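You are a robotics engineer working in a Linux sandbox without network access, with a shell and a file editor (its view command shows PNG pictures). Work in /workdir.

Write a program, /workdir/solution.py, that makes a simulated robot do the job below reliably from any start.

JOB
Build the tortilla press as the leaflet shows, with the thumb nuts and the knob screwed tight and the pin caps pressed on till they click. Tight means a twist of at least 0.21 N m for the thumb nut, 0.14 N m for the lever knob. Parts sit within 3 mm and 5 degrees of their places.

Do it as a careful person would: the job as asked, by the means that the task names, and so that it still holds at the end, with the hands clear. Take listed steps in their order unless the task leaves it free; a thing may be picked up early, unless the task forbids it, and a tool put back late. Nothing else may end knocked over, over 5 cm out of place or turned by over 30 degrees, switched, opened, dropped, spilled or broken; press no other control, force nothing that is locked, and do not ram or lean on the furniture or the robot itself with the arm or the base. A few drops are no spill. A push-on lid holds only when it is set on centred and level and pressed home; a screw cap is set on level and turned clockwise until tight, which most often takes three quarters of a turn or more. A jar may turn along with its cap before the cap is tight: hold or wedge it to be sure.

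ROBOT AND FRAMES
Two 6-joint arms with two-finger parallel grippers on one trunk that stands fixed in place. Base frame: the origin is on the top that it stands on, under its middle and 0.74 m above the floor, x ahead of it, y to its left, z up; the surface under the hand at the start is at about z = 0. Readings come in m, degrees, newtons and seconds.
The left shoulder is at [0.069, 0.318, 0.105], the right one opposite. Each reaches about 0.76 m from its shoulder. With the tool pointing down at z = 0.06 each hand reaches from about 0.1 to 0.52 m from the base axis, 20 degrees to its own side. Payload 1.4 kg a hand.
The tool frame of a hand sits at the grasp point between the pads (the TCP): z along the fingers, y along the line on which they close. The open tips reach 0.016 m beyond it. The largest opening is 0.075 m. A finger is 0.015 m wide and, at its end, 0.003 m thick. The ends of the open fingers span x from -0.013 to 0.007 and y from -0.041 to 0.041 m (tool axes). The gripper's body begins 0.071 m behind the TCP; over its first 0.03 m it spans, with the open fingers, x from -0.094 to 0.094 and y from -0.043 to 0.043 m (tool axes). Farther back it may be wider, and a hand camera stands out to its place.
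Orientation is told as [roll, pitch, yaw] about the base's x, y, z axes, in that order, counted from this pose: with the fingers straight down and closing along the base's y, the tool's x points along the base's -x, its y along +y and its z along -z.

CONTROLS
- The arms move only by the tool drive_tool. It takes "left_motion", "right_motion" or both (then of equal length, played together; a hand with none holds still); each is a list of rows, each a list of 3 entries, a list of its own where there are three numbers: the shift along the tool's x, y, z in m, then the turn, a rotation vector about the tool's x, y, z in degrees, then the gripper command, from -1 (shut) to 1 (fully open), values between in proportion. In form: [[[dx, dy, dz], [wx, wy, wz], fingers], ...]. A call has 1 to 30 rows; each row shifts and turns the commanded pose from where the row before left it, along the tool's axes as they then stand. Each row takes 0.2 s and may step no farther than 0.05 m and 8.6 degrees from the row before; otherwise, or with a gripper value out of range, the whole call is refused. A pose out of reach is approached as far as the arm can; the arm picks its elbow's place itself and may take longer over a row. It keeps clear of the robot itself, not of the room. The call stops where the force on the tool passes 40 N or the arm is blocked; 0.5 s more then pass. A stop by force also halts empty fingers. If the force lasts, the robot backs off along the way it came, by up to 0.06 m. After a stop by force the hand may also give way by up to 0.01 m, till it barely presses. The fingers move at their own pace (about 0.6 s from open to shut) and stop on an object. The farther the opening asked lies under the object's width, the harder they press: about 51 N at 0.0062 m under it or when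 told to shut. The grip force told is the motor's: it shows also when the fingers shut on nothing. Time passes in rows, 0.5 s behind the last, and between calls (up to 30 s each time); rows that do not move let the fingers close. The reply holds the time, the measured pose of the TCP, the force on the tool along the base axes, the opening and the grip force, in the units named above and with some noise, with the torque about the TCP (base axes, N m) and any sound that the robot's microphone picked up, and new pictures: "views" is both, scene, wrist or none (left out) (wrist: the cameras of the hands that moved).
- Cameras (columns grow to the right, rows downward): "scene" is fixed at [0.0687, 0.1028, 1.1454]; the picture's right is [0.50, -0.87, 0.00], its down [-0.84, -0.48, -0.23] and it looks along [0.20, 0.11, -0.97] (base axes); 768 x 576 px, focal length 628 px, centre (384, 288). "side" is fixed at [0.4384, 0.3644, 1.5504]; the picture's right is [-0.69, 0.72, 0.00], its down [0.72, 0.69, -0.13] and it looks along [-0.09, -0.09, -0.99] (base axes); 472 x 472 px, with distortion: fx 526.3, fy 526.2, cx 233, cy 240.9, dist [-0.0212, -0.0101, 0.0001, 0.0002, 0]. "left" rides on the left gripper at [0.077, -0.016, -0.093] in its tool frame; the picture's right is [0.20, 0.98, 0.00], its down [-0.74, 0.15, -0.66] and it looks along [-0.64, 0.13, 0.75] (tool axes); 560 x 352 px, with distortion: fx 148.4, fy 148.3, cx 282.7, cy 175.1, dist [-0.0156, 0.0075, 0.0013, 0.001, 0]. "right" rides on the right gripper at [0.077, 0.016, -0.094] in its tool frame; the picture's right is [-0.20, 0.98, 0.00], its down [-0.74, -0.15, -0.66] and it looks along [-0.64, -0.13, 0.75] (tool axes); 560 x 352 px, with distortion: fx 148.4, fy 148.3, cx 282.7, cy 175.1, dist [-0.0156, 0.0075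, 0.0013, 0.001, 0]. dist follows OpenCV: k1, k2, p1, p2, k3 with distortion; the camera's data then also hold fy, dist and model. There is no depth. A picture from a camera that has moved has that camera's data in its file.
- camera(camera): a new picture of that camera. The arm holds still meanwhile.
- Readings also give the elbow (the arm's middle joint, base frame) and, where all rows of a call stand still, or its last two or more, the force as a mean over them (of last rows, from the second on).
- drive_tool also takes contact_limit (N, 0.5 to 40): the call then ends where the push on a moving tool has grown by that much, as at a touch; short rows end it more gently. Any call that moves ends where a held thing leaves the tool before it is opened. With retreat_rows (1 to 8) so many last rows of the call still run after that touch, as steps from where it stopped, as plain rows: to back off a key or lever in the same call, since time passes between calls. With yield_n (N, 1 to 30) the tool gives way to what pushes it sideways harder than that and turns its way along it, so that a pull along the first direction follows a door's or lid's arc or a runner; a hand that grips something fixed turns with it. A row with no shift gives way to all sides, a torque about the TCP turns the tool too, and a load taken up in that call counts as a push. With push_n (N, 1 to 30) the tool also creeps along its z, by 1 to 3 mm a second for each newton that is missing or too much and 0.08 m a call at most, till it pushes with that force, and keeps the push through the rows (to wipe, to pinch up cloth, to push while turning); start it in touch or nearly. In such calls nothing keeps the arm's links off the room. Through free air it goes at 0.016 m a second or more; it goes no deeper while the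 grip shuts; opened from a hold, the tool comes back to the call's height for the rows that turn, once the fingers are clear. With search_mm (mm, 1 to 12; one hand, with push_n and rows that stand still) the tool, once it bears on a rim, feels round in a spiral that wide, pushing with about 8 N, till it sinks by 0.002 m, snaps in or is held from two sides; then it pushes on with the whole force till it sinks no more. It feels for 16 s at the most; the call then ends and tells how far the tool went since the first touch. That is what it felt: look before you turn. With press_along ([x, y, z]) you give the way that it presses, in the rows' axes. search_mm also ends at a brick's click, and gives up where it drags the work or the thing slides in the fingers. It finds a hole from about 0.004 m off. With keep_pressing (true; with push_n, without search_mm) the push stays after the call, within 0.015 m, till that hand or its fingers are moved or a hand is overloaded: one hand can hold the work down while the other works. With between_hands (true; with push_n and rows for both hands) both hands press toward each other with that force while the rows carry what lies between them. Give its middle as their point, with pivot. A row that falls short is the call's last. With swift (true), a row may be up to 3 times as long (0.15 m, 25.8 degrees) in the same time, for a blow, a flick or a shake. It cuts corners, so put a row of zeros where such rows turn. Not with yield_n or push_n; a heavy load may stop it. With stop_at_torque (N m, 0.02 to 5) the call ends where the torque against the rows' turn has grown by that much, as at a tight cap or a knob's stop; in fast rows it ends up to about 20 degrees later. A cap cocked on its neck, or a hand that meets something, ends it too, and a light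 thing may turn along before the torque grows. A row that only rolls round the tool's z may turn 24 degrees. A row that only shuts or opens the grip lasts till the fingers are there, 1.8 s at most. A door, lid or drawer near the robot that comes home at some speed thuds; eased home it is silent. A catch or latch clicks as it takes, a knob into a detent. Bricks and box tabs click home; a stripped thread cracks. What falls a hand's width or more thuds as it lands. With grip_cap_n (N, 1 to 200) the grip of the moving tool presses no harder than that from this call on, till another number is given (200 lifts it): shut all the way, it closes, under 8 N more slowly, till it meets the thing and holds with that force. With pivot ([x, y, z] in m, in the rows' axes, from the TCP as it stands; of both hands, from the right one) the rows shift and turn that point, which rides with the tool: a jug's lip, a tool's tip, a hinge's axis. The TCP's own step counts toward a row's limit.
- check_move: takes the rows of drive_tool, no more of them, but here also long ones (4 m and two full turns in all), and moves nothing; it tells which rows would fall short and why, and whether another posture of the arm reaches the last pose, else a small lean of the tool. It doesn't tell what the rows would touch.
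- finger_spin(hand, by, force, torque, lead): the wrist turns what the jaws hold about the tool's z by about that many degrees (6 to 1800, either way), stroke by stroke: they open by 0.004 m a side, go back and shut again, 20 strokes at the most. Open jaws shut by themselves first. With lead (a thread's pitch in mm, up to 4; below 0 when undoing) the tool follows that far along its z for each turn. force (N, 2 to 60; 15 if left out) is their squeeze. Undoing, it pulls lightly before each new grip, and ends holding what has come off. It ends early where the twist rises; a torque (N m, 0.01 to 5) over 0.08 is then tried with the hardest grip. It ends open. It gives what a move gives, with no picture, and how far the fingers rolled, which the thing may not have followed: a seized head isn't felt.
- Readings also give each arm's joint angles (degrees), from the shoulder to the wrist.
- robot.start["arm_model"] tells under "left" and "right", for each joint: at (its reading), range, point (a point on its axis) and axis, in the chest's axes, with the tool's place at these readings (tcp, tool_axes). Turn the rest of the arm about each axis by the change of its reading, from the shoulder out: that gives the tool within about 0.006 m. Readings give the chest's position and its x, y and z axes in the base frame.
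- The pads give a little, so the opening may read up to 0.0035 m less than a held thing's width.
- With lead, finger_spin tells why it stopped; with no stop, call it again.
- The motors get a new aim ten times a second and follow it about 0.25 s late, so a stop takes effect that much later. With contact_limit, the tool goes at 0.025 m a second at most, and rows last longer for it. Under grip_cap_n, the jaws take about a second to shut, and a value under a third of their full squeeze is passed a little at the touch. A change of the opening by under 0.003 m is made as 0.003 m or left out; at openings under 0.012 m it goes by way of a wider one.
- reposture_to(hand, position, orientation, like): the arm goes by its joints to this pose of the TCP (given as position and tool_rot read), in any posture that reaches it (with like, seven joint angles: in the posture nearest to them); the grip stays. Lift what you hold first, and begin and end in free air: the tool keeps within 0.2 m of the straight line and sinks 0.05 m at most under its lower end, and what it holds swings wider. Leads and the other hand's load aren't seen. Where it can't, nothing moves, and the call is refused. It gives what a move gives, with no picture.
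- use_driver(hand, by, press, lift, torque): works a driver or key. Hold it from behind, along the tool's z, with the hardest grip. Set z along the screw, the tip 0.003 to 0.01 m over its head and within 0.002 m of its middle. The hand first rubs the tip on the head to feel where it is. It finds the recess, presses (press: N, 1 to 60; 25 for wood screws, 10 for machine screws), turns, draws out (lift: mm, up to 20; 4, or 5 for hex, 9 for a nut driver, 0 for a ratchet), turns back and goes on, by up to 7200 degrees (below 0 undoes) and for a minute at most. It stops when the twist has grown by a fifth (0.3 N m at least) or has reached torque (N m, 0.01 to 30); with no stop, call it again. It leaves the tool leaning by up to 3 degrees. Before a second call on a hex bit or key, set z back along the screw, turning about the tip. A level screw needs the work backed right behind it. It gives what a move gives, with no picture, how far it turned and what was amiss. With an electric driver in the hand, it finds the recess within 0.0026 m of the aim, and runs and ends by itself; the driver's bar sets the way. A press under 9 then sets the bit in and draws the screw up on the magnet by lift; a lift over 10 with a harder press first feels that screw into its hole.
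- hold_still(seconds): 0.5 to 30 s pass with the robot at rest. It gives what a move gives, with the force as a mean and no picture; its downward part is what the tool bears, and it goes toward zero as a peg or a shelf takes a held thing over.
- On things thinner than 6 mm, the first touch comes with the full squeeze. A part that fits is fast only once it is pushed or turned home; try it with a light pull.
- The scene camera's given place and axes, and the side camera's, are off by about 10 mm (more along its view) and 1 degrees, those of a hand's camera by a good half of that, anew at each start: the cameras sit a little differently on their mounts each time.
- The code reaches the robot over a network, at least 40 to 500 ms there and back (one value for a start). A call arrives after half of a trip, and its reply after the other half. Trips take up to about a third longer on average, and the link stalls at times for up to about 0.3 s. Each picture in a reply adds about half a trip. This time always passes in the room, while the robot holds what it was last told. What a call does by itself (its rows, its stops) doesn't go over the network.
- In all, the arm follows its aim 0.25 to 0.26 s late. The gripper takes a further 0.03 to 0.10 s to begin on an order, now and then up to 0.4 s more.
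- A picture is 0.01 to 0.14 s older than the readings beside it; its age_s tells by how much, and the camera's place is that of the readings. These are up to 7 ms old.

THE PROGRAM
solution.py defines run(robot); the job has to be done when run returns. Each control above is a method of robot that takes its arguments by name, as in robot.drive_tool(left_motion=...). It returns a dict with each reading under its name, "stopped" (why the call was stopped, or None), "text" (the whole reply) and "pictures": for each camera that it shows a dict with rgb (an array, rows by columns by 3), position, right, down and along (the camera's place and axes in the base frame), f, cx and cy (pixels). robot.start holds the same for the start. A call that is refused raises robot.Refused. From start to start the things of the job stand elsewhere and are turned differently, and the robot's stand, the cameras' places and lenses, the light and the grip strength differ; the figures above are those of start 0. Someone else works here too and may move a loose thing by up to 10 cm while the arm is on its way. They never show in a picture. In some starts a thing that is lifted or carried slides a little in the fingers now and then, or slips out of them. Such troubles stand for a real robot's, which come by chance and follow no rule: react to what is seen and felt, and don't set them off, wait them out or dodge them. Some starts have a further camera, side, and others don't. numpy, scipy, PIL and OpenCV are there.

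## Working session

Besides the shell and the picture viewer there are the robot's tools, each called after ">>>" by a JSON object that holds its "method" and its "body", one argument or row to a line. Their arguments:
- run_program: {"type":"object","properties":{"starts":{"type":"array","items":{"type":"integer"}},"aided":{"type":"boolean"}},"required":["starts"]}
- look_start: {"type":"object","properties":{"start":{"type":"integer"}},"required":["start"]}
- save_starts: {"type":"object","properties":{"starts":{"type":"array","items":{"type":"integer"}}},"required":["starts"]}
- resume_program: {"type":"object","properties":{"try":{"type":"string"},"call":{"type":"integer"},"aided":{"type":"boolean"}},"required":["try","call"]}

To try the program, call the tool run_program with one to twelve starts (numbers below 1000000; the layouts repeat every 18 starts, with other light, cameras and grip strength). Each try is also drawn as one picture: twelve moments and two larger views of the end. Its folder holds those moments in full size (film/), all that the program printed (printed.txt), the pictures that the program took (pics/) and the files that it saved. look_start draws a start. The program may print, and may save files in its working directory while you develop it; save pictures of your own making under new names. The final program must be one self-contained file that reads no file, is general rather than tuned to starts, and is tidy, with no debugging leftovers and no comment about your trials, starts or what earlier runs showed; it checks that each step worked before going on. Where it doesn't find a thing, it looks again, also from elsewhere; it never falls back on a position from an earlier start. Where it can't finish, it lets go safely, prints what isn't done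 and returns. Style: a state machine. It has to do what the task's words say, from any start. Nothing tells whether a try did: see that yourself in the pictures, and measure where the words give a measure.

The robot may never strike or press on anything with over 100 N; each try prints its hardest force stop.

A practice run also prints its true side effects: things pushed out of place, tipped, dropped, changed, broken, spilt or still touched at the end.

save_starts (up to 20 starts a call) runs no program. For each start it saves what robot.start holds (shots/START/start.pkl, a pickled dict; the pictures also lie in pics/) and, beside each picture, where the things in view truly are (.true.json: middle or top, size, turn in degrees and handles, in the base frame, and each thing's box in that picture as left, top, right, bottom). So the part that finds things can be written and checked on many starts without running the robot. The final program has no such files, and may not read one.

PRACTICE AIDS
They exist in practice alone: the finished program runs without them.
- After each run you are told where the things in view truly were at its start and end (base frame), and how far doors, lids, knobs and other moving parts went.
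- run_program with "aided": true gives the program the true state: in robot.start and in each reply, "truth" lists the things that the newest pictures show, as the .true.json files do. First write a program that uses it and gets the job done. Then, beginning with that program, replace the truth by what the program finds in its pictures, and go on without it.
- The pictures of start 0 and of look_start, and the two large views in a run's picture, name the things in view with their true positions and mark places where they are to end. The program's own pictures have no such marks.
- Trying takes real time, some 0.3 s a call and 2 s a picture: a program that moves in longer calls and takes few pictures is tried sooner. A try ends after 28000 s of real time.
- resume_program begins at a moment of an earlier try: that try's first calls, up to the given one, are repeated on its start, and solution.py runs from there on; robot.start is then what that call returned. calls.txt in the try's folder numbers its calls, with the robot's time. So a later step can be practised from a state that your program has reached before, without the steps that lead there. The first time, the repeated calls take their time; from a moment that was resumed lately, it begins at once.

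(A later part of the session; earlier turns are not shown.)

```bash
cd /workdir; cat src/s05_arm.py
```

```text
# ---------------------------------------------------------------------------------------------
# The arms. Joint angles are the six that move, counted alike for both arms.
# ---------------------------------------------------------------------------------------------

SIDES = {"left": 1, "right": -1}
MOUNTS = {name: shift(0.06, 0.3 * side, 0.105) for name, side in SIDES.items()}
DOWN = np.diag([-1.0, 1.0, -1.0, 1.0])
JOINT_AXES = (2, 1, 1, 1, 2, 0)
LINKS = (shift(), shift(0.02), shift(z=0.264), shift(0.245, 0, 0.06), shift(0.074), shift())
FLANGE = shift(0.1663, 0, -0.044) @ turn(1, 90)
UPPER_ARM, FOREARM, FOREARM_ANGLE = 0.264, np.hypot(0.245, 0.06), np.arctan2(0.06, 0.245)
GRAVITY = -9.81 * Z
LINK_WEIGHTS = [(1, (0, 0, 0.132), 1.2 * GRAVITY), (2, (0.12, 0, 0.05), 0.9 * GRAVITY),
                (3, (0.06, 0, 0.04), 0.45 * GRAVITY), (4, (0.02, 0, 0), 0.35 * GRAVITY),
                (6, (-0.035, 0, -0.1), 0.7 * GRAVITY)]
NM_PER_DEGREE = np.array([1.4, 1.4, 1.4, 0.175, 0.175, 0.175])
SAG_PER_NM = np.array([0, 0.05, 0.05, 0.45, 0.9, 0.2])
SWIVEL_PLAY = 0.11
CAMERA_AXES = np.array([[0.2024, 0.9793, 0], [-0.7387, 0.1523, -0.6566], [-0.643, 0.1324, 0.7544]])
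FULL_OPENING = 0.075
PINCH = np.array([0, 0, 0.01])

# Balls that cover the arm, as (x, y, z, radius) in a link's frame, and those of one finger (mm).
LINK_BALLS = {
    1: [(0, 0, z, 0.05) for z in (0.06, 0.12, 0.18, 0.23)],
    2: [(0, 0, 0, 0.06), (0, 0, 0.055, 0.055)] + [(x, 0, 0.06, 0.045) for x in (0.06, 0.11, 0.16, 0.21)],
    3: [(0, 0, 0, 0.048), (0.03, 0, 0.06, 0.038), (0.074, 0, 0.04, 0.04), (0.074, 0, 0.075, 0.043)],
}
FINGER_BALLS = np.array([
    (x, r, z, r) for z, r, back, count in ((14.4, 1.5, -6.5, 3), (8, 2.1, -11.5, 4), (2, 2.6, -17, 4),
                                           (-5, 3.2, -23.5, 4), (-13, 4, -31, 4), (-23, 6, -41, 4),
                                           (-34, 8.5, -52, 3), (-47, 12, -66, 3), (-62, 12.7, -80, 3))
    for x in np.linspace(back + r, 6.2 - r, count)]) * MM
PALM_BALLS = np.array(
    [(x, y, -86, 16) for x in (-72, -51, -30, -9) for y in (-31, -10, 10, 31)]
    + [(x, y, z, 4) for x in (-85, 4) for y in (-44, 44) for z in (-75, -97)]) * MM
MOTOR_BALLS = np.array([(-44, 0, z, 34) for z in (-110, -135, -160, -185)]) * MM


def chain(q):
    """The frames of the six links and of the tool in the arm's foot; q may be a stack."""
    q = np.asarray(q, float)
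    frames, T = [], np.eye(4)
    for i, (link, axis) in enumerate(zip(LINKS, JOINT_AXES)):
        T = T @ link @ turn(axis, q[..., i])
        frames.append(T)
    return frames + [T @ FLANGE]


def shoulder_and_elbow(out, up):
    """The two angles (radians) that bring the forearm's end there; NaN where it is too far."""
    far = np.hypot(out, up)
    with np.errstate(invalid="ignore"):
        shoulder = np.arccos((UPPER_ARM ** 2 + far ** 2 - FOREARM ** 2) / (2 * UPPER_ARM * far))
        elbow = np.arccos((UPPER_ARM ** 2 + FOREARM ** 2 - far ** 2) / (2 * UPPER_ARM * FOREARM))
    return np.arctan2(out, up) - shoulder, np.pi / 2 - elbow + FOREARM_ANGLE


def unchain(T):
    """The joint angles for tool poses given in the arm's foot."""
    wrist = T @ inv(FLANGE)
    x, y, z = np.moveaxis(wrist[..., :3, 3], -1, 0)
    swivel = np.arctan2(y, x)
    M = turn(2, -swivel / DEG) @ wrist
    pitch = np.arctan2(-M[..., 2, 0], M[..., 0, 0])
    pitch = np.where(pitch < -np.pi / 2, pitch + 2 * np.pi, pitch)
    shoulder, elbow = shoulder_and_elbow(np.hypot(x, y) - 0.02 - 0.074 * np.cos(pitch),
                                         z + 0.074 * np.sin(pitch))
    return np.stack([swivel, shoulder, elbow, pitch - shoulder - elbow,
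                     np.arcsin(np.clip(M[..., 1, 0], -1, 1)),
                     np.arctan2(-M[..., 1, 2], M[..., 1, 1])], -1) / DEG


def body_jacobian(q):
    """The tool's twist, in its own axes, for a degree of each joint."""
    *links, tool = chain(q)
    columns = [adjoint(inv(tool) @ link)[:, 3 + axis] for link, axis in zip(links, JOINT_AXES)]
    return np.array(columns).T * DEG


def joint_torques(q, forces):
    """The joints' torques under forces, each a link's number, a point in it and a vector."""
    frames = chain(q)
    torques = np.zeros(np.shape(q))
    for link, centre, force in forces:
        point = apply(frames[link], centre)
        for joint in range(min(link + 1, 6)):
            (x, y, z), axis = (point - frames[joint][..., :3, 3]).T, frames[joint][..., :3, JOINT_AXES[joint]].T
            torques[..., joint] += (axis[0] * (y * force[2] - z * force[1]) + axis[1] * (z * force[0] - x * force[2])
                                    + axis[2] * (x * force[1] - y * force[0])).T
    return torques


class Joints(Frame):
    """The tool in the arm's foot: the read angles plus their offsets, sag and gear play."""

    def __init__(self, belief, foot, q):
        self.offsets, self.sag = np.zeros(6), SAG_PER_NM.copy()
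        self.q, self.play, self.load = q, 0.0, []
        deviations = np.r_[0.5, 1, 1.5, 2.5, 2, 3.5, SAG_PER_NM * 0.3 + 0.005]
        super().__init__(belief, foot, None, np.diag(deviations ** 2))
        self.move_to(q)

    def bend(self, q):
        return self.offsets + self.sag * joint_torques(q, LINK_WEIGHTS + self.load) + np.eye(6)[0] * self.play

    def own_jacobian(self):
        J = body_jacobian(self.q + self.bend(self.q))
        return np.c_[J, J * joint_torques(self.q, LINK_WEIGHTS + self.load)]

    def correct(self, error):
        self.offsets, self.sag = self.offsets + error[:6], self.sag + error[6:]
        self.move_to(self.q)

    def move_to(self, q):
        self.play = np.clip(self.play - (q[0] - self.q[0]), -SWIVEL_PLAY, SWIVEL_PLAY)
        self.q = q
        self.local = chain(q + self.bend(q))[-1]


class Arm:
    def __init__(self, belief, name, reply):
        self.name, self.side, self.mount = name, SIDES[name], MOUNTS[name]
        self.low = np.array([-160.5 - 12.5 * self.side, -88, -68, -88, -88, -118])
        self.high = np.array([160.5 - 12.5 * self.side, 118, 85, 88, 88, 118])
        self.aim = self.read_angles(reply)
        self.foot = Frame(belief, None, self.mount, spread((7, 7, 3), (0.7, 0.7, 0.5)))
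        self.joints = Joints(belief, self.foot, self.aim)
        self.tool = Frame(belief, self.joints, shift(), spread((0.2, 0.2, 0.4), 0.08))
        self.hand = Frame(belief, self.tool, shift(), spread(0.4, 0.12))
        axes = CAMERA_AXES * np.array([[self.side, 1, 1], [1, self.side, 1], [1, self.side, 1]])
        seat = pose(Rotation.from_matrix(axes.T).as_matrix(), (0.0777, -0.016 * self.side, -0.0943))
        self.camera = Frame(belief, self.hand, seat, spread((3.5, 4.5, 9), 0.4))
        self.lens = Picture(reply["pictures"][name])
        self.opening = self.width = reply[name + "_width"]
        self.held, self.mishaps = None, []
        self.aim_known = False
        self.bias = np.zeros(6)
        self.finger_fits = 0

    @property
    def q(self):
        return self.joints.q

    def read_angles(self, reply):
        roll, pitch, yaw = reply[self.name + "_tool_rot"]
        T = shift(*reply[self.name + "_position"]) @ turn(2, yaw) @ turn(1, pitch) @ turn(0, roll) @ DOWN
        q = unchain(inv(self.mount) @ T)
        if not np.isfinite(q).all():
            a, s = reply[self.name + "_joint angles"], -self.side
            q = np.array([s * a[0], a[1], a[3] - 90, a[4], -s * (a[5] - 90), s * a[6]])
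        return q

    def take_reading(self, reply):
        q = self.read_angles(reply)
        moved = np.abs(q - self.q)
        self.width = reply[self.name + "_width"]
        self.joints.move_to(q)
        if moved.max() > 0.12:
            keep = np.exp(-moved.max() / 15 - 0.03)
            swivel = body_jacobian(q)[:, 0] * min(moved[0], 0.06)
            self.hand.local = twist(untwist(self.hand.local) * keep)
            self.hand.blur(spread(0.4, 0.12) * (1 - keep ** 2) + np.outer(swivel, swivel) * keep, keep)

    @contextmanager
    def supposing(self, q):
        """Believes for a while that the arm stands at other joint angles."""
        joints = self.joints
        before = joints.q, joints.play, joints.local
        joints.move_to(q)
        yield
        joints.q, joints.play, joints.local = before

    def as_read(self, q):
        """The tool pose that the robot reads, and is told, for joint angles."""
        return self.mount @ chain(q)[-1]

    def command(self, q, push=None):
        """The aim that brings the soft joints to q under their load, pushing with a force if told."""
        aim = q + self.bias - joint_torques(q, self.joints.load) / NM_PER_DEGREE
        if push is not None:
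            aim += joint_torques(q, [(6, PINCH, push)]) * (1 / NM_PER_DEGREE + self.joints.sag)
        return aim

    def frames(self, q):
        """Where the links and the hand truly are at read joint angles."""
        frames = [self.foot.pose @ T for T in chain(q + self.joints.bend(q))]
        return frames[:-1] + [frames[-1] @ self.tool.local @ self.hand.local]

    def solve(self, T):
        """The read joint angles that put the hand truly at T; NaN where it is out of reach."""
        true = unchain(inv(self.foot.pose) @ T @ inv(self.tool.local @ self.hand.local))
        return true - self.joints.bend(true - self.joints.offsets)

    def slack(self, q):
        """How many degrees the joints stay inside their limits."""
        return np.nan_to_num(np.minimum(q - self.low, self.high - q).min(-1), nan=-99)

    def hand_balls(self, opening):
        """The balls that cover the hand; the palm's come first."""
        lens = self.camera.local[:3, 3] - self.camera.local[:3, 2] * 0.011
        stalk = [np.r_[lens + share * ((-0.044, 0, -0.12) - lens), 0.009] for share in (0.22, 0.4, 0.58)]
        finger = FINGER_BALLS + (0, opening / 2, 0, 0)
        return np.vstack([PALM_BALLS, finger, finger * (1, -1, 1, 1), MOTOR_BALLS, np.r_[lens, 0.024], stalk])

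    def balls(self, q, opening):
        """Centres and radii of the balls that cover the arm; the links' come first."""
        frames = self.frames(q)
        groups = [(frames[i], np.array(balls)) for i, balls in LINK_BALLS.items()]
        groups.append((frames[-1], self.hand_balls(opening)))
        return (np.concatenate([apply(T, balls[:, :3]) for T, balls in groups], -2),
                np.concatenate([balls[:, 3] for _, balls in groups]))
```

```bash
cd /workdir; cat src/s08_rig.py
```

```text
# ---------------------------------------------------------------------------------------------
# Moving and looking
# ---------------------------------------------------------------------------------------------

SHUT = 0.0
STICTION = np.array([0.7, 1.3, 0.9, 1.5, 1.5, 1.5])
FADING = np.linspace(1, 0, 14) * np.resize((1, -1), 14)
GOOD_FIT = 0.2


def quiet_dither(q):
    """A joint wiggle that frees every joint from its friction and moves the TCP least."""
    wiggles = grid(*[(1, -1)] * 6) * STICTION
    motion = wiggles @ body_jacobian(q).T * (1, 1, 1, 0.03, 0.03, 0.03)
    return wiggles[norm(motion).argmin()]


def rows_for(arm, plan):
    """The robot's rows for a list of (aim, opening), from the arm's present aim."""
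    poses = arm.as_read(np.array([arm.aim] + [aim for aim, _ in plan]))
    steps = [untwist(inv(a) @ b) for a, b in zip(poses, poses[1:])]
    return [[step[:3].tolist(), (step[3:] / DEG).tolist(), float(np.clip(2 * opening / FULL_OPENING - 1, -1, 1))]
            for step, (_, opening) in zip(steps, plan)]


class Rig:
    """The robot and what it believes about the room."""

    def __init__(self, robot):
        self.robot, self.reply = robot, robot.start
        self.belief = Belief()
        self.arms = [Arm(self.belief, name, robot.start) for name in SIDES]
        self.things, self.snaps = [], 0
        balls = [arm.balls(arm.q, arm.width) for arm in self.arms]
        self.walls = np.max([(centres @ WALL_WAYS.T + radii[:, None]).max(0) for centres, radii in balls], 0)

    def other(self, arm):
        return self.arms[arm is self.arms[0]]

    def space(self, arm, opening=None, without=(), carrying=True):
        other = self.other(arm)
        solids = [(t.shape, t.pose) for t in self.things if t is not arm.held and t not in without]
        load = (arm.held.shape, arm.held.local) if arm.held and carrying else None
        opening = arm.width if opening is None else opening
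        return Space(arm, opening, solids, self.walls, other.balls(other.q, other.width), load)

    def call(self, control, **arguments):
        try:
            self.reply = getattr(self.robot, control)(**arguments)
        except self.robot.Refused as refusal:
            raise Trouble(f"{control} was refused: {refusal}")
        self.snaps += "snap" in self.reply["text"]
        for arm in self.arms:
            arm.take_reading(self.reply)
        return self.reply

    def permits(self, arm, qs):
        """Asks the robot whether it would take a hand through these joint angles."""
        rows = rows_for(arm, [(q, arm.opening) for q in qs])
        return "fall short" not in self.robot.check_move(**{arm.name + "_motion": rows})["text"]

    def drive(self, plans, **options):
        """Plays (aim, opening) lists, one for each arm given. Tells why it stopped, if it did."""
        count = max(map(len, plans.values()))
        for first in range(0, count, 30):
            motions = {}
            for arm, plan in plans.items():
                part = (plan + plan[-1:] * (count - len(plan)))[first:first + 30]
                motions[arm.name + "_motion"] = rows_for(arm, part)
                arm.aim, arm.opening = part[-1]
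            reply = self.call("drive_tool", **motions, **options)
            stopped = reply["stopped"] or ("as far as the arm can" in reply["text"] and "it fell short")
            if stopped:
                for arm in plans:
                    arm.aim, arm.aim_known = arm.q, False
                return stopped
        return None

    def rows_through(self, arm, qs, stride, start=None):
        """A plan through joint angles in steps of at most stride (m), from the present aim."""
        plan, last = [], arm.aim if start is None else start
        for q in qs:
            fine = np.linspace(last, arm.command(q), 9)
            tools = chain(fine)[-1]
            steps = np.array([apart(a, b) for a, b in zip(tools, tools[1:])]).max(0) * 8
            count = int(np.ceil(max(steps[0] / stride, steps[1] / min(8.2, stride * 400), 1e-6)))
            plan += [(aim, arm.opening) for aim in np.linspace(last, fine[-1], count + 1)[1:]]
            last = fine[-1]
        return plan

    def reach(self, arm, T):
        q = arm.solve(T)
        if not np.all(arm.slack(q) > -1):
            raise Trouble(f"the {arm.name} hand cannot reach there")
        return q

    def line(self, arm, T):
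        """Joint angles along the straight way from where the hand is to T."""
        count = 1 + int(apart(arm.hand.pose, T)[0] / 0.015)
        return self.reach(arm, between(arm.hand.pose, T, np.arange(1, count + 1) / count))

    def slide(self, arm, T, stride=0.01, **options):
        return self.drive({arm: self.rows_through(arm, self.line(arm, T), stride)}, **options)

    def set_fingers(self, arm, opening):
        if self.drive({arm: [(arm.aim, opening)] * 2}):
            raise Trouble("the fingers were stopped")

    def resume_aim(self, arm):
        """Tells the arm a pose outright, so that the relative rows start from a known one."""
        arm.bias = np.zeros(6)
        q = arm.command(arm.q)
        T = arm.as_read(q)
        angles = Rotation.from_matrix((T @ DOWN)[:3, :3]).as_euler("xyz", degrees=True)
        with suppress(Trouble):
            self.call("reposture_to", hand=arm.name, position=T[:3, 3].tolist(), orientation=angles.tolist(),
                      like=list(self.reply[arm.name + "_joint angles"]))
            arm.aim, arm.aim_known = q, True

    def travel(self, arm, q, opening=None):
        """Goes to joint angles through free air; the fingers close at once, or open once there is room."""
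        if not arm.aim_known or np.abs(arm.bias).max() > 1:
            self.resume_aim(arm)
        space = self.space(arm, None if opening is None else min(opening, arm.width))
        path = space.route(arm.q, q)
        if path is None:
            arm.mishaps.append(arm.frames(q)[-1])
            raise Trouble(f"no free way for the {arm.name} arm")
        plan = [(arm.aim, arm.opening)]
        for a, b in zip(path, path[1:]):
            pieces = np.linspace(a, b, 2 + int(norm((b - a) * JOINT_PACE) / 22))
            gaps = space.clearance(np.linspace(a, b, 3 * len(pieces) - 2))
            for i, piece in enumerate(pieces[1:]):
                stride = np.clip(0.012 + gaps[3 * i:3 * i + 4].min(), 0.015, 0.035 if arm.held else 0.048)
                plan += self.rows_through(arm, [piece], stride, plan[-1][0])
        if opening is not None:
            aims = np.array([aim for aim, _ in plan])
            cramped = (opening > arm.width + 1 * MM) & (self.space(arm, opening).clearance(aims) < 0.006)
            first = np.flatnonzero(cramped).max(initial=-3) + 3
            plan[first:] = [(aim, opening) for aim in aims[min(first, len(aims) - 1):]]
        stopped = self.drive({arm: plan})
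        if stopped or np.abs(arm.q - q).max() > 10:
            arm.aim_known = False
            raise Trouble(f"the {arm.name} arm did not get through: {stopped}")

    def miss(self, arm, T):
        """How far the hand is from T; with a part in it, how far across its way that part's keys are."""
        if arm.held is None:
            return max(apart(arm.hand.pose, T)[0], apart(arm.hand.pose, T)[1] * 0.5 * MM)
        how, error = HANDLING[arm.held.kind], inv(T @ arm.held.local) @ arm.held.pose
        misses = (apply(error, how.keys) - how.keys) * how.weights
        return max(norm(misses).max(), apart(arm.hand.pose, T)[1] * 0.5 * MM)

    def settle(self, arm, T, tolerance, tries=5):
        """Brings the hand to rest at T nearby, wiggling the joints out of their friction."""
        q = self.reach(arm, T)
        for _ in range(tries):
            if self.miss(arm, T) < tolerance:
                return True
            wiggle = quiet_dither(q)
            plan = self.rows_through(arm, self.line(arm, T), 0.01)[:-1]
            if self.drive({arm: plan + [(arm.command(q) + wiggle * share, arm.opening) for share in FADING]}):
                raise Trouble(f"the {arm.name} hand met something")
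            arm.bias = np.clip(arm.bias + 0.8 * (q - arm.q), -4, 4)
        return self.miss(arm, T) < tolerance

    def screen(self, viewer, but=()):
        """A test for which points, given in a camera's frame, are hidden from it or nearly so."""
        into = inv(viewer.pose)
        solids = [(t.shape, into @ t.pose) for t in self.things if t not in but] + [(STAND, into)]
        centres, radii = [], []
        for arm in self.arms:
            own = arm.camera is viewer
            balls = arm.balls(arm.q, arm.width)
            centres.append(apply(into, balls[0][:LINK_BALL_COUNT if own else None]))
            radii.append(balls[1][:LINK_BALL_COUNT if own else None])
            if own and arm.hand not in but:
                hand = into @ arm.hand.pose
                solids += [(FINGERS[s], hand @ shift(y=s * arm.width / 2)) for s in (-1, 1)] + [(PALM, hand)]
        centres, radii = np.vstack(centres), np.concatenate(radii)
        solids = [(shape, inv(T), apply(T, shape.middle), shape.radius + 0.002) for shape, T in solids]

        def hidden(points):
            far = norm(points)
            along = np.clip(points @ centres.T / far[:, None], 0, far[:, None])
            mask = ((centres ** 2).sum(1) - 2 * along * (points @ centres.T) / far[:, None] + along ** 2
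                    < radii ** 2).any(1)
            for shape, U, middle, radius in solids:
                ahead = points @ middle / far
                near = ~mask & (middle @ middle - ahead ** 2 < radius ** 2) & (ahead - radius < far)
                if near.any():
                    mask[near] = shape.hides(U[:3, 3], apply(U, points[near]), 1 * MM)
            return mask
        return hidden

    def leeway(self, thing):
        """How a thing may have moved unnoticed: in the fingers, or where it stands loose."""
        for arm in self.arms:
            if arm.held is thing:
                swing = 4 if thing.shape.radius > 0.03 else 0.3
                return thing.looseness((2.5, 0.2, 2.5), (0.4, swing, 0.4), arm.hand.pose @ shift(z=0.008))
        if thing.parent is None:
            return thing.looseness((2, 2, 0.1), (0.05, 0.05, 12 if thing.kind == "cap" else 1.5))
        return None

    def may_have_swung(self, thing):
        return thing.kind in SWIVELLING and self.belief.relation(thing.parent, thing)[2][5, 5] > (0.3 * DEG) ** 2

    def assembly(self, thing):
        """A thing with all that is fitted to it and has not swung, and their shape as one."""
        members = [thing]
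        for member in members:
            members += [t for t in self.things if t.parent is member and not self.may_have_swung(t)]
        if len(members) == 1:
            return members, thing.shape
        shape = Shape()
        for member in members:
            shape.join(member.shape, inv(thing.pose) @ member.pose)
        return members, shape.done()

    def observe(self, picture, viewer, thing, leeway=None, plausible=lambda T: True):
        """Fits a thing, with all that is fitted to it, where it is expected; believes a good fit."""
        members, shape = self.assembly(thing)
        T, _, prior = self.belief.relation(viewer, thing)
        hidden = self.screen(viewer, members)
        fit, looser = fit_shape(picture, shape, T, prior, hidden), np.zeros((6, 6))
        for freedom, margin in () if leeway is None else ((leeway, 0.01), (12 * leeway, 0.05)):
            moved = fit_shape(picture, shape, T, prior + freedom, hidden)
            if moved and moved.score > GOOD_FIT and moved.size > 25 and plausible(T @ twist(moved.offset)):
                gain = (moved.score - (fit.score if fit else 0) - margin) * moved.size
                before, after = (painted_share(picture, thing.kind, U, hidden) for U in (T, T @ twist(moved.offset)))
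                if gain > 3 and after > before - 0.2 and evidence(moved, prior + freedom) > evidence(moved, prior) + 2:
                    fit, looser = moved, freedom
        if fit is None or fit.score < GOOD_FIT or fit.size < 15 or not plausible(T @ twist(fit.offset)):
            return None
        thing.blur(looser)
        self.belief.absorb(viewer, thing, fit)
        return fit

    def picture(self, camera):
        return Picture(self.robot.camera(camera=camera)["pictures"][camera])

    def wrist_picture(self, arm):
        """A picture from a hand's camera; the first ones also tell how the camera sits."""
        picture = self.picture(arm.name)
        if arm.finger_fits < 5 and arm.held is None:
            T, _, prior = self.belief.relation(arm.camera, arm.hand)
            fit = fit_shape(picture, draw_finger_lines(arm.side, arm.width), T, prior,
                            self.screen(arm.camera, [arm.hand]))
            if fit and fit.score > 0.35:
                self.belief.absorb(arm.camera, arm.hand, fit)
                arm.finger_fits += 1
        return picture
```

```bash
cd /workdir; cat src/s09_search.py
```

```text
# ---------------------------------------------------------------------------------------------
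# Finding the parts
# ---------------------------------------------------------------------------------------------

# A sighting counts when its likeness in colour plus twice its edge score reaches the bar.
Guise = namedtuple("Guise", "count paint lying yaws bar")
GUISES = {
    "base": Guise(1, "wood", shift(), range(-90, 90, 10), 2.0),
    "plate": Guise(1, "wood", shift(), range(0, 360, 10), 1.85),
    "leaflet": Guise(1, "print", turn(1, 30), range(-42, 43, 7), 1.9),
    "lever": Guise(1, "wood", shift(), range(0, 180, 5), 1.85),
    "hinge": Guise(1, "light", shift(), range(0, 180, 9), 1.85),
    "fork": Guise(1, "dark", shift(), range(0, 180, 9), 1.7),
    "rest": Guise(1, "wood", shift(), range(0, 180, 10), 1.6),
    "pad": Guise(1, "light", shift(), range(0, 180, 15), 2.0),
    "knob": Guise(1, "red", shift(), range(0, 360, 360), 1.9),
    "nut": Guise(4, "brass", shift(), range(0, 360, 360), 1.8),
    "pin": Guise(2, "dark", at(z=11.2), range(0, 360, 12), 1.35),
    "cap": Guise(2, "red", at(z=11.1), range(-60, 90, 60), 1.4),
}
RIVALS = (("base", "plate"), ("leaflet",), ("lever", "hinge", "fork", "rest", "pad"), ("knob", "nut", "pin", "cap"))
GROOVES = [end @ at(x, 29) for end in TWICE for x in (-30, 30)]
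TWO_ENDED, PROVEN = ("base", "plate", "lever", "cap"), 4.0
RING, MATCH = 32, 0.5
SWIVEL = np.eye(6)[0]
OVERLOOK, DRAWN_UP, LEANING_OUT = np.array([(0, 0, -5, 85, 0, 0), (0, -22, -8, 78, 0, 0), (0, 10, -20, 80, 0, 0)])
TOUR = ((0, 90), (45, -100), (-40, 0), (15, 0), (-55, 100), (0, -100), (60, 90), (-55, -100))


@cache
def probes(kind):
    """Points inside a part as it lies, and two rings round it: on the table and at its top."""
    shape, lying = SHAPES[kind], GUISES[kind].lying
    points = np.random.default_rng(0).uniform(shape.low, shape.high, (4000, 3))
    inner = np.any([(points @ normals.T < offsets - 1 * MM).all(1) for normals, offsets, *_ in shape.solids], 0)
    body = apply(lying, shape.points)
    hull = cv2.convexHull(body[:, :2].astype(np.float32), clockwise=False)[:, 0]
    sides = np.roll(hull, -1, 0) - hull
    ends = np.cumsum(norm(sides))
    stations = np.linspace(0, ends[-1], RING, endpoint=False)
    i = np.searchsorted(ends, stations)
    along = unit(sides[i])
    rim = hull[i] + sides[i] - along * (ends[i] - stations)[:, None]
    rim += along[:, ::-1] * (1, -1) * (0.005 + 0.04 * shape.radius)
    return np.vstack([ring(rim, 0), ring(rim, body[:, 2].max()), apply(lying, points[inner][:48])])


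@cache
def marks(kind):
    """The edges of a part that would lie elsewhere if it were turned end for end."""
    shape = copy.copy(SHAPES[kind])
    odd = cKDTree(apply(TWICE[1], shape.points)).query(shape.points)[0] > 2 * MM
    shape.samples = [np.vstack(shape.samples)[odd]]
    return shape.done()


def marks_proof(picture, kind, T, hidden):
    """How much better a part's marks meet the picture's edges at T than turned end for end."""
    fits = [refine(picture, marks(kind), U, spread(0.3, 0.1), hidden, np.zeros(6)) for U in T @ TWICE]
    return sum(sign * (fit.score - 0.22) * fit.size for sign, fit in zip((1, -1), fits) if fit)


def mouth_proof(picture, kind, T, hidden):
    """Whether a cap's end that faces the camera has a hole in it, or none, as it should at T."""
    facing = unit(inv(T)[:3, 3])[1]
    face = np.vstack([disc(radius, corners=16) for radius in (6.8, 8, 1.2, 2.5, 3.8)])
    points = apply(T, ring(face, np.sign(facing) * CAP_HALF, "y") * MM)
    if abs(facing) < 0.5 or norm(T[:3, 3]) > 0.3 or hidden(points).any() or not picture.cells(points)[0].all():
        return 0.0
    values, plane = picture.rgb[picture.cells(points)][:, 0], np.c_[face, np.ones(len(face))]
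    misses = values - plane @ np.linalg.lstsq(plane[:32], values[:32], rcond=None)[0]
    rim, middle = (np.sqrt(np.mean(some ** 2)) for some in (misses[:32], misses[32:]))
    return np.sign(facing) * np.clip(6 * (middle / (rim + 0.5) - 1.9), -5, 5) * (rim < 5)


def painted_share(picture, kind, T, hidden):
    """How much of what can be seen of a part at T has the part's colour."""
    points = apply(T @ inv(GUISES[kind].lying), probes(kind)[2 * RING:])
    cells = picture.cells(points)
    shown = (cells[0] > 0) & ~hidden(points)
    return picture.paints[GUISES[kind].paint][cells][shown].sum() / (shown.sum() + 1)


def largest_first(thing):
    return thing.kind == "leaflet", -thing.shape.radius


def stands(spots):
    """Poses on the table from rows of x, y and yaw."""
    poses = turn(2, spots[:, 2])
    poses[:, :2, 3] = spots[:, :2]
    return poses


def onto_table(camera, points):
    """Where the lines of sight through points meet the table, all in the camera's frame."""
    fall = np.maximum(-points @ camera[2, :3], 0.1 * norm(points))
    return points * (camera[2, 3] / fall)[..., None]


def resemblance(picture, kind, cells, free):
    """From a part's probes: the share of it in free view, and how much that looks like the part."""
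    free = free * (cells[0] > 0)
    paint, table = (picture.paints[name][cells] * free for name in (GUISES[kind].paint, "table"))
    shown = free[..., 2 * RING:].mean(-1)
    painted = (paint + free - table)[..., 2 * RING:].mean(-1) / np.maximum(shown, 0.01) - 1
    other = free - paint if kind == "leaflet" else np.maximum(table, 0.4 * (free - paint))
    clear = np.maximum(other[..., :RING], other[..., RING:2 * RING])
    known = np.maximum(np.minimum(free[..., :RING], free[..., RING:2 * RING]), clear)
    return shown, np.maximum(painted, 0) * (clear + 0.5 * (1 - known)).mean(-1)


class Search:
    """Looks through one picture for parts of the right colour and outline with table round them."""

    def __init__(self, picture, camera, hidden):
        self.picture, self.into, self.eye = picture, inv(camera), camera[:3, 3]
        columns, rows = (np.arange(2, size, 4) for size in picture.size)
        self.rays = picture.rays(grid(rows, columns)[:, ::-1])
        covered = hidden(onto_table(camera, self.rays)).reshape(len(rows), -1).astype(np.uint8)
        self.free = 1 - cv2.resize(cv2.dilate(covered, np.ones((2, 2))), tuple(picture.size))

    def match(self, kind, poses, in_view):
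        """Scores for poses on the table; they fade where less than the share in_view is shown."""
        scores = []
        for some in np.array_split(poses, 1 + len(poses) // 1000):
            cells = self.picture.cells(apply(self.into @ some, probes(kind)))
            shown, likeness = resemblance(self.picture, kind, cells, self.free[cells])
            scores.append(likeness * ramp(shown, in_view - 0.3, in_view))
        return np.concatenate(scores)

    def candidates(self, kind, count, walls, in_view):
        """The likeliest poses on the table for a kind of part."""
        shape, guise = SHAPES[kind], GUISES[kind]
        breadth = np.median(shape.high - shape.low)
        step, centre = np.clip(breadth / 5, 0.004, 0.02), probes(kind)[2 * RING:].mean(0)
        places = grid(np.arange(-0.02, walls[0] + 0.02, step), np.arange(-walls[2], walls[1], step), centre[2:])
        far, cells = norm(places - self.eye), self.picture.cells(apply(self.into, places))
        painted = cv2.dilate(self.picture.paints[guise.paint], np.ones((5, 5)))[cells] > 0.5
        places = places[painted & (self.picture.paints["table"][cells] < 0.6) & (self.free[cells] > 0) & (cells[0] > 0)
                        & (self.eye[2] > 0.4 * far) & (self.picture.focal[0] * breadth > 8 * far)]
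        spots = np.c_[np.repeat(places[:, :2], len(guise.yaws), 0), np.tile(guise.yaws, len(places))]
        spots[:, :2] -= apply(turn(2, spots[:, 2]), centre)[:, :2]
        scores = self.match(kind, stands(spots), in_view)
        found = []
        while len(found) < count and len(spots) and scores.max() > 0.6 * MATCH:
            spot = spots[scores.argmax()]
            scores[norm(spots[:, :2] - spot[:2]) < max(0.6 * shape.radius, 0.016)] = 0
            for share in (0.5, 0.25):
                near = spot + grid(*[range(-2, 3)] * 3) * share * (step, step, guise.yaws.step % 360)
                values = self.match(kind, stands(near), in_view)
                spot = near[values > values.max() - 0.01].mean(0)
            found.append(stands(spot[None])[0])
        return found


class Finder(Rig):
    """Keeps track of which things are found and which are missing."""

    def __init__(self, robot):
        super().__init__(robot)
        self.missing = [Thing(self.belief, kind) for kind, guise in GUISES.items() for _ in range(guise.count)]
        self.fixed_cameras = {name: Frame(self.belief, None, Picture(data).stated_pose, spread((10, 10, 15), 1))
                              for name, data in robot.start["pictures"].items() if name not in SIDES}

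    def forget(self, thing):
        thing.hand_to(None)
        self.things.remove(thing)
        self.missing.append(thing)

    def doubt(self, viewer, thing):
        """How far, across the line of sight, a thing may lie from where a camera expects it."""
        T, _, covariance = self.belief.relation(viewer, thing)
        sight = unit(inv(T)[:3, 3] - thing.shape.middle)
        A = (np.eye(3) - np.outer(sight, sight)) @ adjoint(pose(None, -thing.shape.middle))[:3]
        return np.sqrt(np.trace(A @ covariance @ A.T))

    def recheck(self, picture, viewer, thing, leeway=None):
        """Measures a thing that lies on the table; forgets it if it plainly is not there."""
        hidden, guise = self.screen(viewer, [thing]), GUISES[thing.kind]

        def probe(T):
            points = apply(T @ inv(guise.lying), probes(thing.kind))
            return picture.cells(points), ~hidden(onto_table(viewer.pose, points))

        T = inv(viewer.pose) @ thing.pose
        doubt = self.doubt(viewer, thing) / thing.shape.radius
        (rows, columns), free = probe(T)
        shown = (free & (rows > 0))[2 * RING:]
        if doubt > 0.6 + 0.006 / thing.shape.radius or (shown.mean() < 0.15 and thing.kind != "base"):
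            return None
        fit = self.observe(picture, viewer, thing, leeway,
                           lambda U: doubt < 0.2 or resemblance(picture, thing.kind, *probe(U))[1] > 0.3)
        sight = viewer.pose[:3, 3] - thing.centre
        pixels = picture.focal[0] * np.median(thing.shape.high - thing.shape.low) / norm(sight)
        if doubt < 0.3 and pixels > 8 and not (fit and 1.3 + 2 * fit.score > guise.bar):
            bare = (picture.paints["table"][rows, columns][2 * RING:] * shown).mean()
            plain = shown.mean() > 0.85 and norm(sight) < 0.25 and unit(sight)[2] > 0.7
            if bare > (0.55 if fit or thing.kind != "base" else 0.12) or plain and not (fit and thing.kind == "base"):
                self.forget(thing)
                return None
        if fit:
            thing.seen_close |= norm(sight) < 0.3 and shown.mean() > 0.6
            self.tell_ends(picture, viewer, thing)
        return fit

    def tell_ends(self, picture, viewer, thing):
        """Weighs the marks that tell one end of a thing from the other; turns it round if they say so."""
        if thing.kind in TWO_ENDED and thing.proof < 5 * PROVEN:
            T, hidden = inv(viewer.pose) @ thing.pose, self.screen(viewer, [thing])
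            thing.proof += (mouth_proof if thing.kind == "cap" else marks_proof)(picture, thing.kind, T, hidden)
            if thing.proof < -1:
                thing.rebase(TWICE[1])
                thing.proof = -thing.proof

    def crowded(self, thing, viewer):
        """Whether a thing would lie in another, or could be one of its kind that is known already."""
        points = apply(thing.pose @ inv(GUISES[thing.kind].lying), probes(thing.kind)[2 * RING:])
        for other in self.things:
            if (shape_distance(other.shape, apply(inv(other.pose), points)) < 0).mean() > 0.2:
                return True
            if other.kind == thing.kind and norm(other.centre - thing.centre) < 0.015 + 2.5 * self.doubt(viewer, other):
                return True
        return False

    def try_place(self, picture, viewer, thing, stand):
        """Sets a missing thing where the search puts it, and gives its fit there."""
        guise = GUISES[thing.kind]
        thing.put(None, stand @ guise.lying, spread(0.01, 0.01))
        thing.blur(thing.looseness((60, 60, 0.15), (0.05, 0.05, 0.45 * guise.yaws.step)))
        if self.crowded(thing, viewer):
            return None
        T, _, prior = self.belief.relation(viewer, thing)
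        sight = unit(inv(T)[:3, 3] - thing.shape.middle)
        located = np.pad(np.eye(3) - np.outer(sight, sight), (0, 3)) / (0.002 + 0.045 * thing.shape.radius) ** 2
        fit = fit_shape(picture, thing.shape, T, np.linalg.inv(np.linalg.inv(prior) + located), self.screen(viewer))
        return fit if fit and fit.score > GOOD_FIT and fit.size > 15 else None

    def offers(self, picture, viewer, search, kind, leniency):
        """Places where a missing kind of part seems to lie, as (merit, kind, stand)."""
        wanted, in_view = [thing for thing in self.missing if thing.kind == kind], 0.9 - leniency
        places = search.candidates(kind, len(wanted) + 2, self.walls, in_view) if wanted else []
        if wanted and kind == "pin":
            places += [t.pose @ groove for t in self.things if t.kind == "rest" for groove in GROOVES]
        for stand in places:
            score = search.match(kind, stand[None], in_view)[0]
            fit = score > MATCH and self.try_place(picture, viewer, wanted[0], stand)
            if fit and score + 2 * fit.score > GUISES[kind].bar - leniency:
                yield score + 2 * fit.score - GUISES[kind].bar, kind, stand

    def scan(self, picture, viewer, leniency=0.0):
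        """Checks the known things in a picture, and looks through it for the missing ones."""
        for thing in sorted(self.things, key=largest_first):
            if thing.parent is None:
                self.recheck(picture, viewer, thing, self.leeway(thing) if thing.kind == "cap" else None)
        search = Search(picture, viewer.pose, self.screen(viewer))
        self.note_table(picture, viewer, search)
        for kinds in RIVALS:
            offers = [offer for kind in kinds for offer in self.offers(picture, viewer, search, kind, leniency)]
            for _, kind, stand in sorted(offers, key=lambda offer: -offer[0]):
                thing = next((thing for thing in self.missing if thing.kind == kind), None)
                fit = thing and self.try_place(picture, viewer, thing, stand)
                if fit:
                    self.belief.absorb(viewer, thing, fit)
                    self.missing.remove(thing)
                    self.things.append(thing)
                    thing.proof, thing.seen_close = 0.0, False
                    self.tell_ends(picture, viewer, thing)
            if offers:
                search = Search(picture, viewer.pose, self.screen(viewer))

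    def note_table(self, picture, viewer, search):
        """Walls may stand at the table's edges: widens the free room to the table that is surely there."""
        table = cv2.erode(((picture.paints["table"] > 0.7) & (search.free > 0)).astype(np.uint8), np.ones((5, 5)))
        rays = search.rays[table[2::4, 2::4].ravel() > 0]
        rays = rays[-rays @ viewer.pose[2, :3] > 0.35 * norm(rays)]
        if len(rays) > 50:
            J = viewer.jacobian()
            errors = 2 * np.linalg.cholesky(J @ self.belief.covariance @ J.T).T
            reaches = [np.sort(apply(camera, onto_table(camera, rays)) @ WALL_WAYS.T, 0)[-8]
                       for camera in viewer.pose @ twist(np.vstack([errors, -errors]))]
            self.walls = np.maximum(self.walls, np.min(reaches, 0))

    def look(self, arm, *wanted, others=0):
        """Measures the wanted things, and some others in view; tells whether it saw the first."""
        picture = self.wrist_picture(arm)
        into = inv(arm.camera.pose)
        points = {t: apply(into, t.centre) for t in self.things if t not in wanted and t.parent is None}
        shown = [t for t, point in points.items() if picture.shows(point, picture.project(point))]
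        shown.sort(key=lambda t: norm(points[t]) - 1.5 * t.shape.radius)
        fits = {}
        for thing in sorted({*wanted, *shown[:others]}, key=largest_first):
            if thing is arm.held and thing.kind == "pin":
                continue  # It swings in the fingers along this camera's line of sight.
            measure = self.recheck if thing.parent is None else self.observe
            fits[thing] = measure(picture, arm.camera, thing, self.leeway(thing) if thing in wanted else None)
        return fits.get(wanted[0]) is not None

    def scan_with(self, camera, leniency=0.0):
        """Scans a new picture from a hand, or from a fixed camera given by name."""
        if camera in self.arms:
            self.scan(self.wrist_picture(camera), camera.camera, leniency)
        else:
            self.scan(self.picture(camera), self.fixed_cameras[camera], leniency)

    def parking(self, arm):
        """A posture drawn up and swung as far out of the way as the walls allow."""
        qs = np.vstack([LEANING_OUT, *[DRAWN_UP] * 7]) + np.outer((80, 80, 60, 40, 20, 10, 0, -15), SWIVEL) * arm.side
        gaps = Space(arm, FULL_OPENING, [], self.walls).clearance(qs)
        return qs[np.minimum(gaps, 0.02).argmax()]

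    def park(self, arm):
        q = self.parking(arm)
        if np.abs(arm.q - q).max() > 8:
            self.travel(arm, q)

    def view(self, arm, thing, avoid=()):
        """Brings a hand's camera near a thing, away from the places to avoid; tells whether it could."""
        yaw, lean, back, aside = grid(np.arange(0, 360, 20), (20, 0, -20, -40), (0, 0.03, 0.07), (0.03, 0, -0.04)).T
        poses = shift(*thing.centre) @ turn(2, yaw) @ turn(1, lean) @ DOWN
        poses = poses @ twist(np.outer(aside, np.r_[X, 0, 0, 0]) - np.outer(back + 0.07 + thing.shape.radius / 2, np.r_[Z, 0, 0, 0]))
        qs, eyes = arm.solve(poses), (poses @ arm.camera.local)[:, :3, 3]
        sights = unit(eyes - thing.centre)
        costs = norm(qs - arm.q) / 150 + back / 0.05 + np.abs(aside) / 0.06 + 3 * np.abs(sights[:, 2] - 0.8)
        if thing.kind == "cap":
            costs -= 5 * np.abs(sights @ thing.pose[:3, 1])
        for eye in avoid:
            costs += 3 * ramp(norm(eyes - eye), 0.15, 0)
        good, space = np.flatnonzero(arm.slack(qs) > 4), self.space(arm, FULL_OPENING)
        good = good[np.minimum(space.clearance(qs[good]), space.zone_gap(qs[good])) > 0.025]
        if len(good):
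            self.travel(arm, qs[good[costs[good].argmin()]], FULL_OPENING)
        return len(good) > 0

    def watch(self, arm, thing, base, key=0, postures=()):
        """Brings a hand's camera to where it best tells how a part, near one of its keys, stands to the base.

        It keeps clear of the other arm, also in further postures. Tells whether it found a place.
        """
        how, other, count = HANDLING[thing.kind], self.other(arm), 8000
        point, random = apply(thing.pose, how.keys[key]), np.random.default_rng(int(self.reply["t"]))
        yaw, lean, tilt, far = random.uniform((0, -70, -30, 0.07), (360, 30, 30, 0.24), (count, 4)).T
        poses = turn(2, yaw) @ turn(1, lean) @ turn(0, tilt) @ DOWN
        sights = unit(np.c_[random.uniform((-0.9, -0.7), (0.9, 0.1), (count, 2)), np.ones(count)]) * far[:, None]
        poses[:, :3, 3] = point - (poses[:, :3, :3] @ apply(arm.camera.local, sights)[..., None])[..., 0]
        qs = arm.solve(poses)
        qs = qs[arm.slack(qs) > 4][:400]
        space, balls = self.space(arm, FULL_OPENING), [other.balls(q, FULL_OPENING / 2) for q in (other.q, *postures)]
        space.other = tuple(map(np.concatenate, zip(*balls)))
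        qs = qs[np.minimum(space.clearance(qs), space.zone_gap(qs)) > 0.025][:60]
        priors = {thing: spread(3, 3), base: spread(3, 1)}
        assemblies = {each: self.assembly(each) for each in priors}

        def vagueness(q):
            total = 0.0
            with arm.supposing(q):
                for each, (members, shape) in assemblies.items():
                    T = inv(arm.camera.pose) @ each.pose
                    chosen = arm.lens.outline(shape, T, self.screen(arm.camera, members), gap=4)[0]
                    motion = arm.lens.sensitivity(shape, T, chosen)
                    after = np.linalg.inv(np.linalg.inv(priors[each]) + motion.T @ motion / (1 + len(chosen) / 100))
                    for mark in how.keys:
                        A = adjoint(inv(thing.pose @ shift(*mark)) @ each.pose)[:3] * how.weights[:, None]
                        total += np.trace(A @ after @ A.T)
            return total

        for q in sorted(qs, key=vagueness)[:3]:
            if self.space(arm, FULL_OPENING).route(arm.q, q) is not None:
                self.travel(arm, q, FULL_OPENING)
                return True
        return False

    def tour(self, wanted):
        """Looks over the table from ever more places, and ever less strictly, while wanted() holds."""
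        for leniency in (0.0, 0.15, 0.3):
            for swivel, roll in TOUR:
                for name in self.fixed_cameras:
                    if wanted():
                        self.scan_with(name, leniency)
                for arm in self.arms:
                    q = OVERLOOK + arm.side * np.array([swivel, 0, 0, 0, 0, roll])
                    if wanted() and self.space(arm, FULL_OPENING).clearance(q[None])[0] > ROOMY:
                        self.travel(arm, q, FULL_OPENING)
                        self.scan_with(arm, leniency)

    def seek(self, kind, wanted):
        """Looks for the missing things of a kind where they were last, then all over the table."""
        for thing in [thing for thing in self.missing if thing.kind == kind and thing.seen_close]:
            for arm in self.nearest_arms(thing):
                if wanted():
                    self.park(self.other(arm))
                    if self.view(arm, thing):
                        self.scan_with(arm)
        if wanted():
            for arm in self.arms:
                self.park(arm)
        self.tour(wanted)

    def inspect(self, thing, arms):
        """Looks at a thing from close by until it is measured and its ends are told apart."""
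        eyes = []
        for arm in [arm for arm in arms for _ in range(2)]:
            if thing not in self.things or thing.seen_close and (thing.kind not in TWO_ENDED or thing.proof > PROVEN):
                return
            self.park(self.other(arm))
            if self.view(arm, thing, eyes):
                eyes.append(arm.camera.pose[:3, 3])
                self.scan_with(arm)

    def nearest_arms(self, thing):
        return sorted(self.arms, key=lambda arm: norm(arm.mount[:3, 3] - thing.centre))
```

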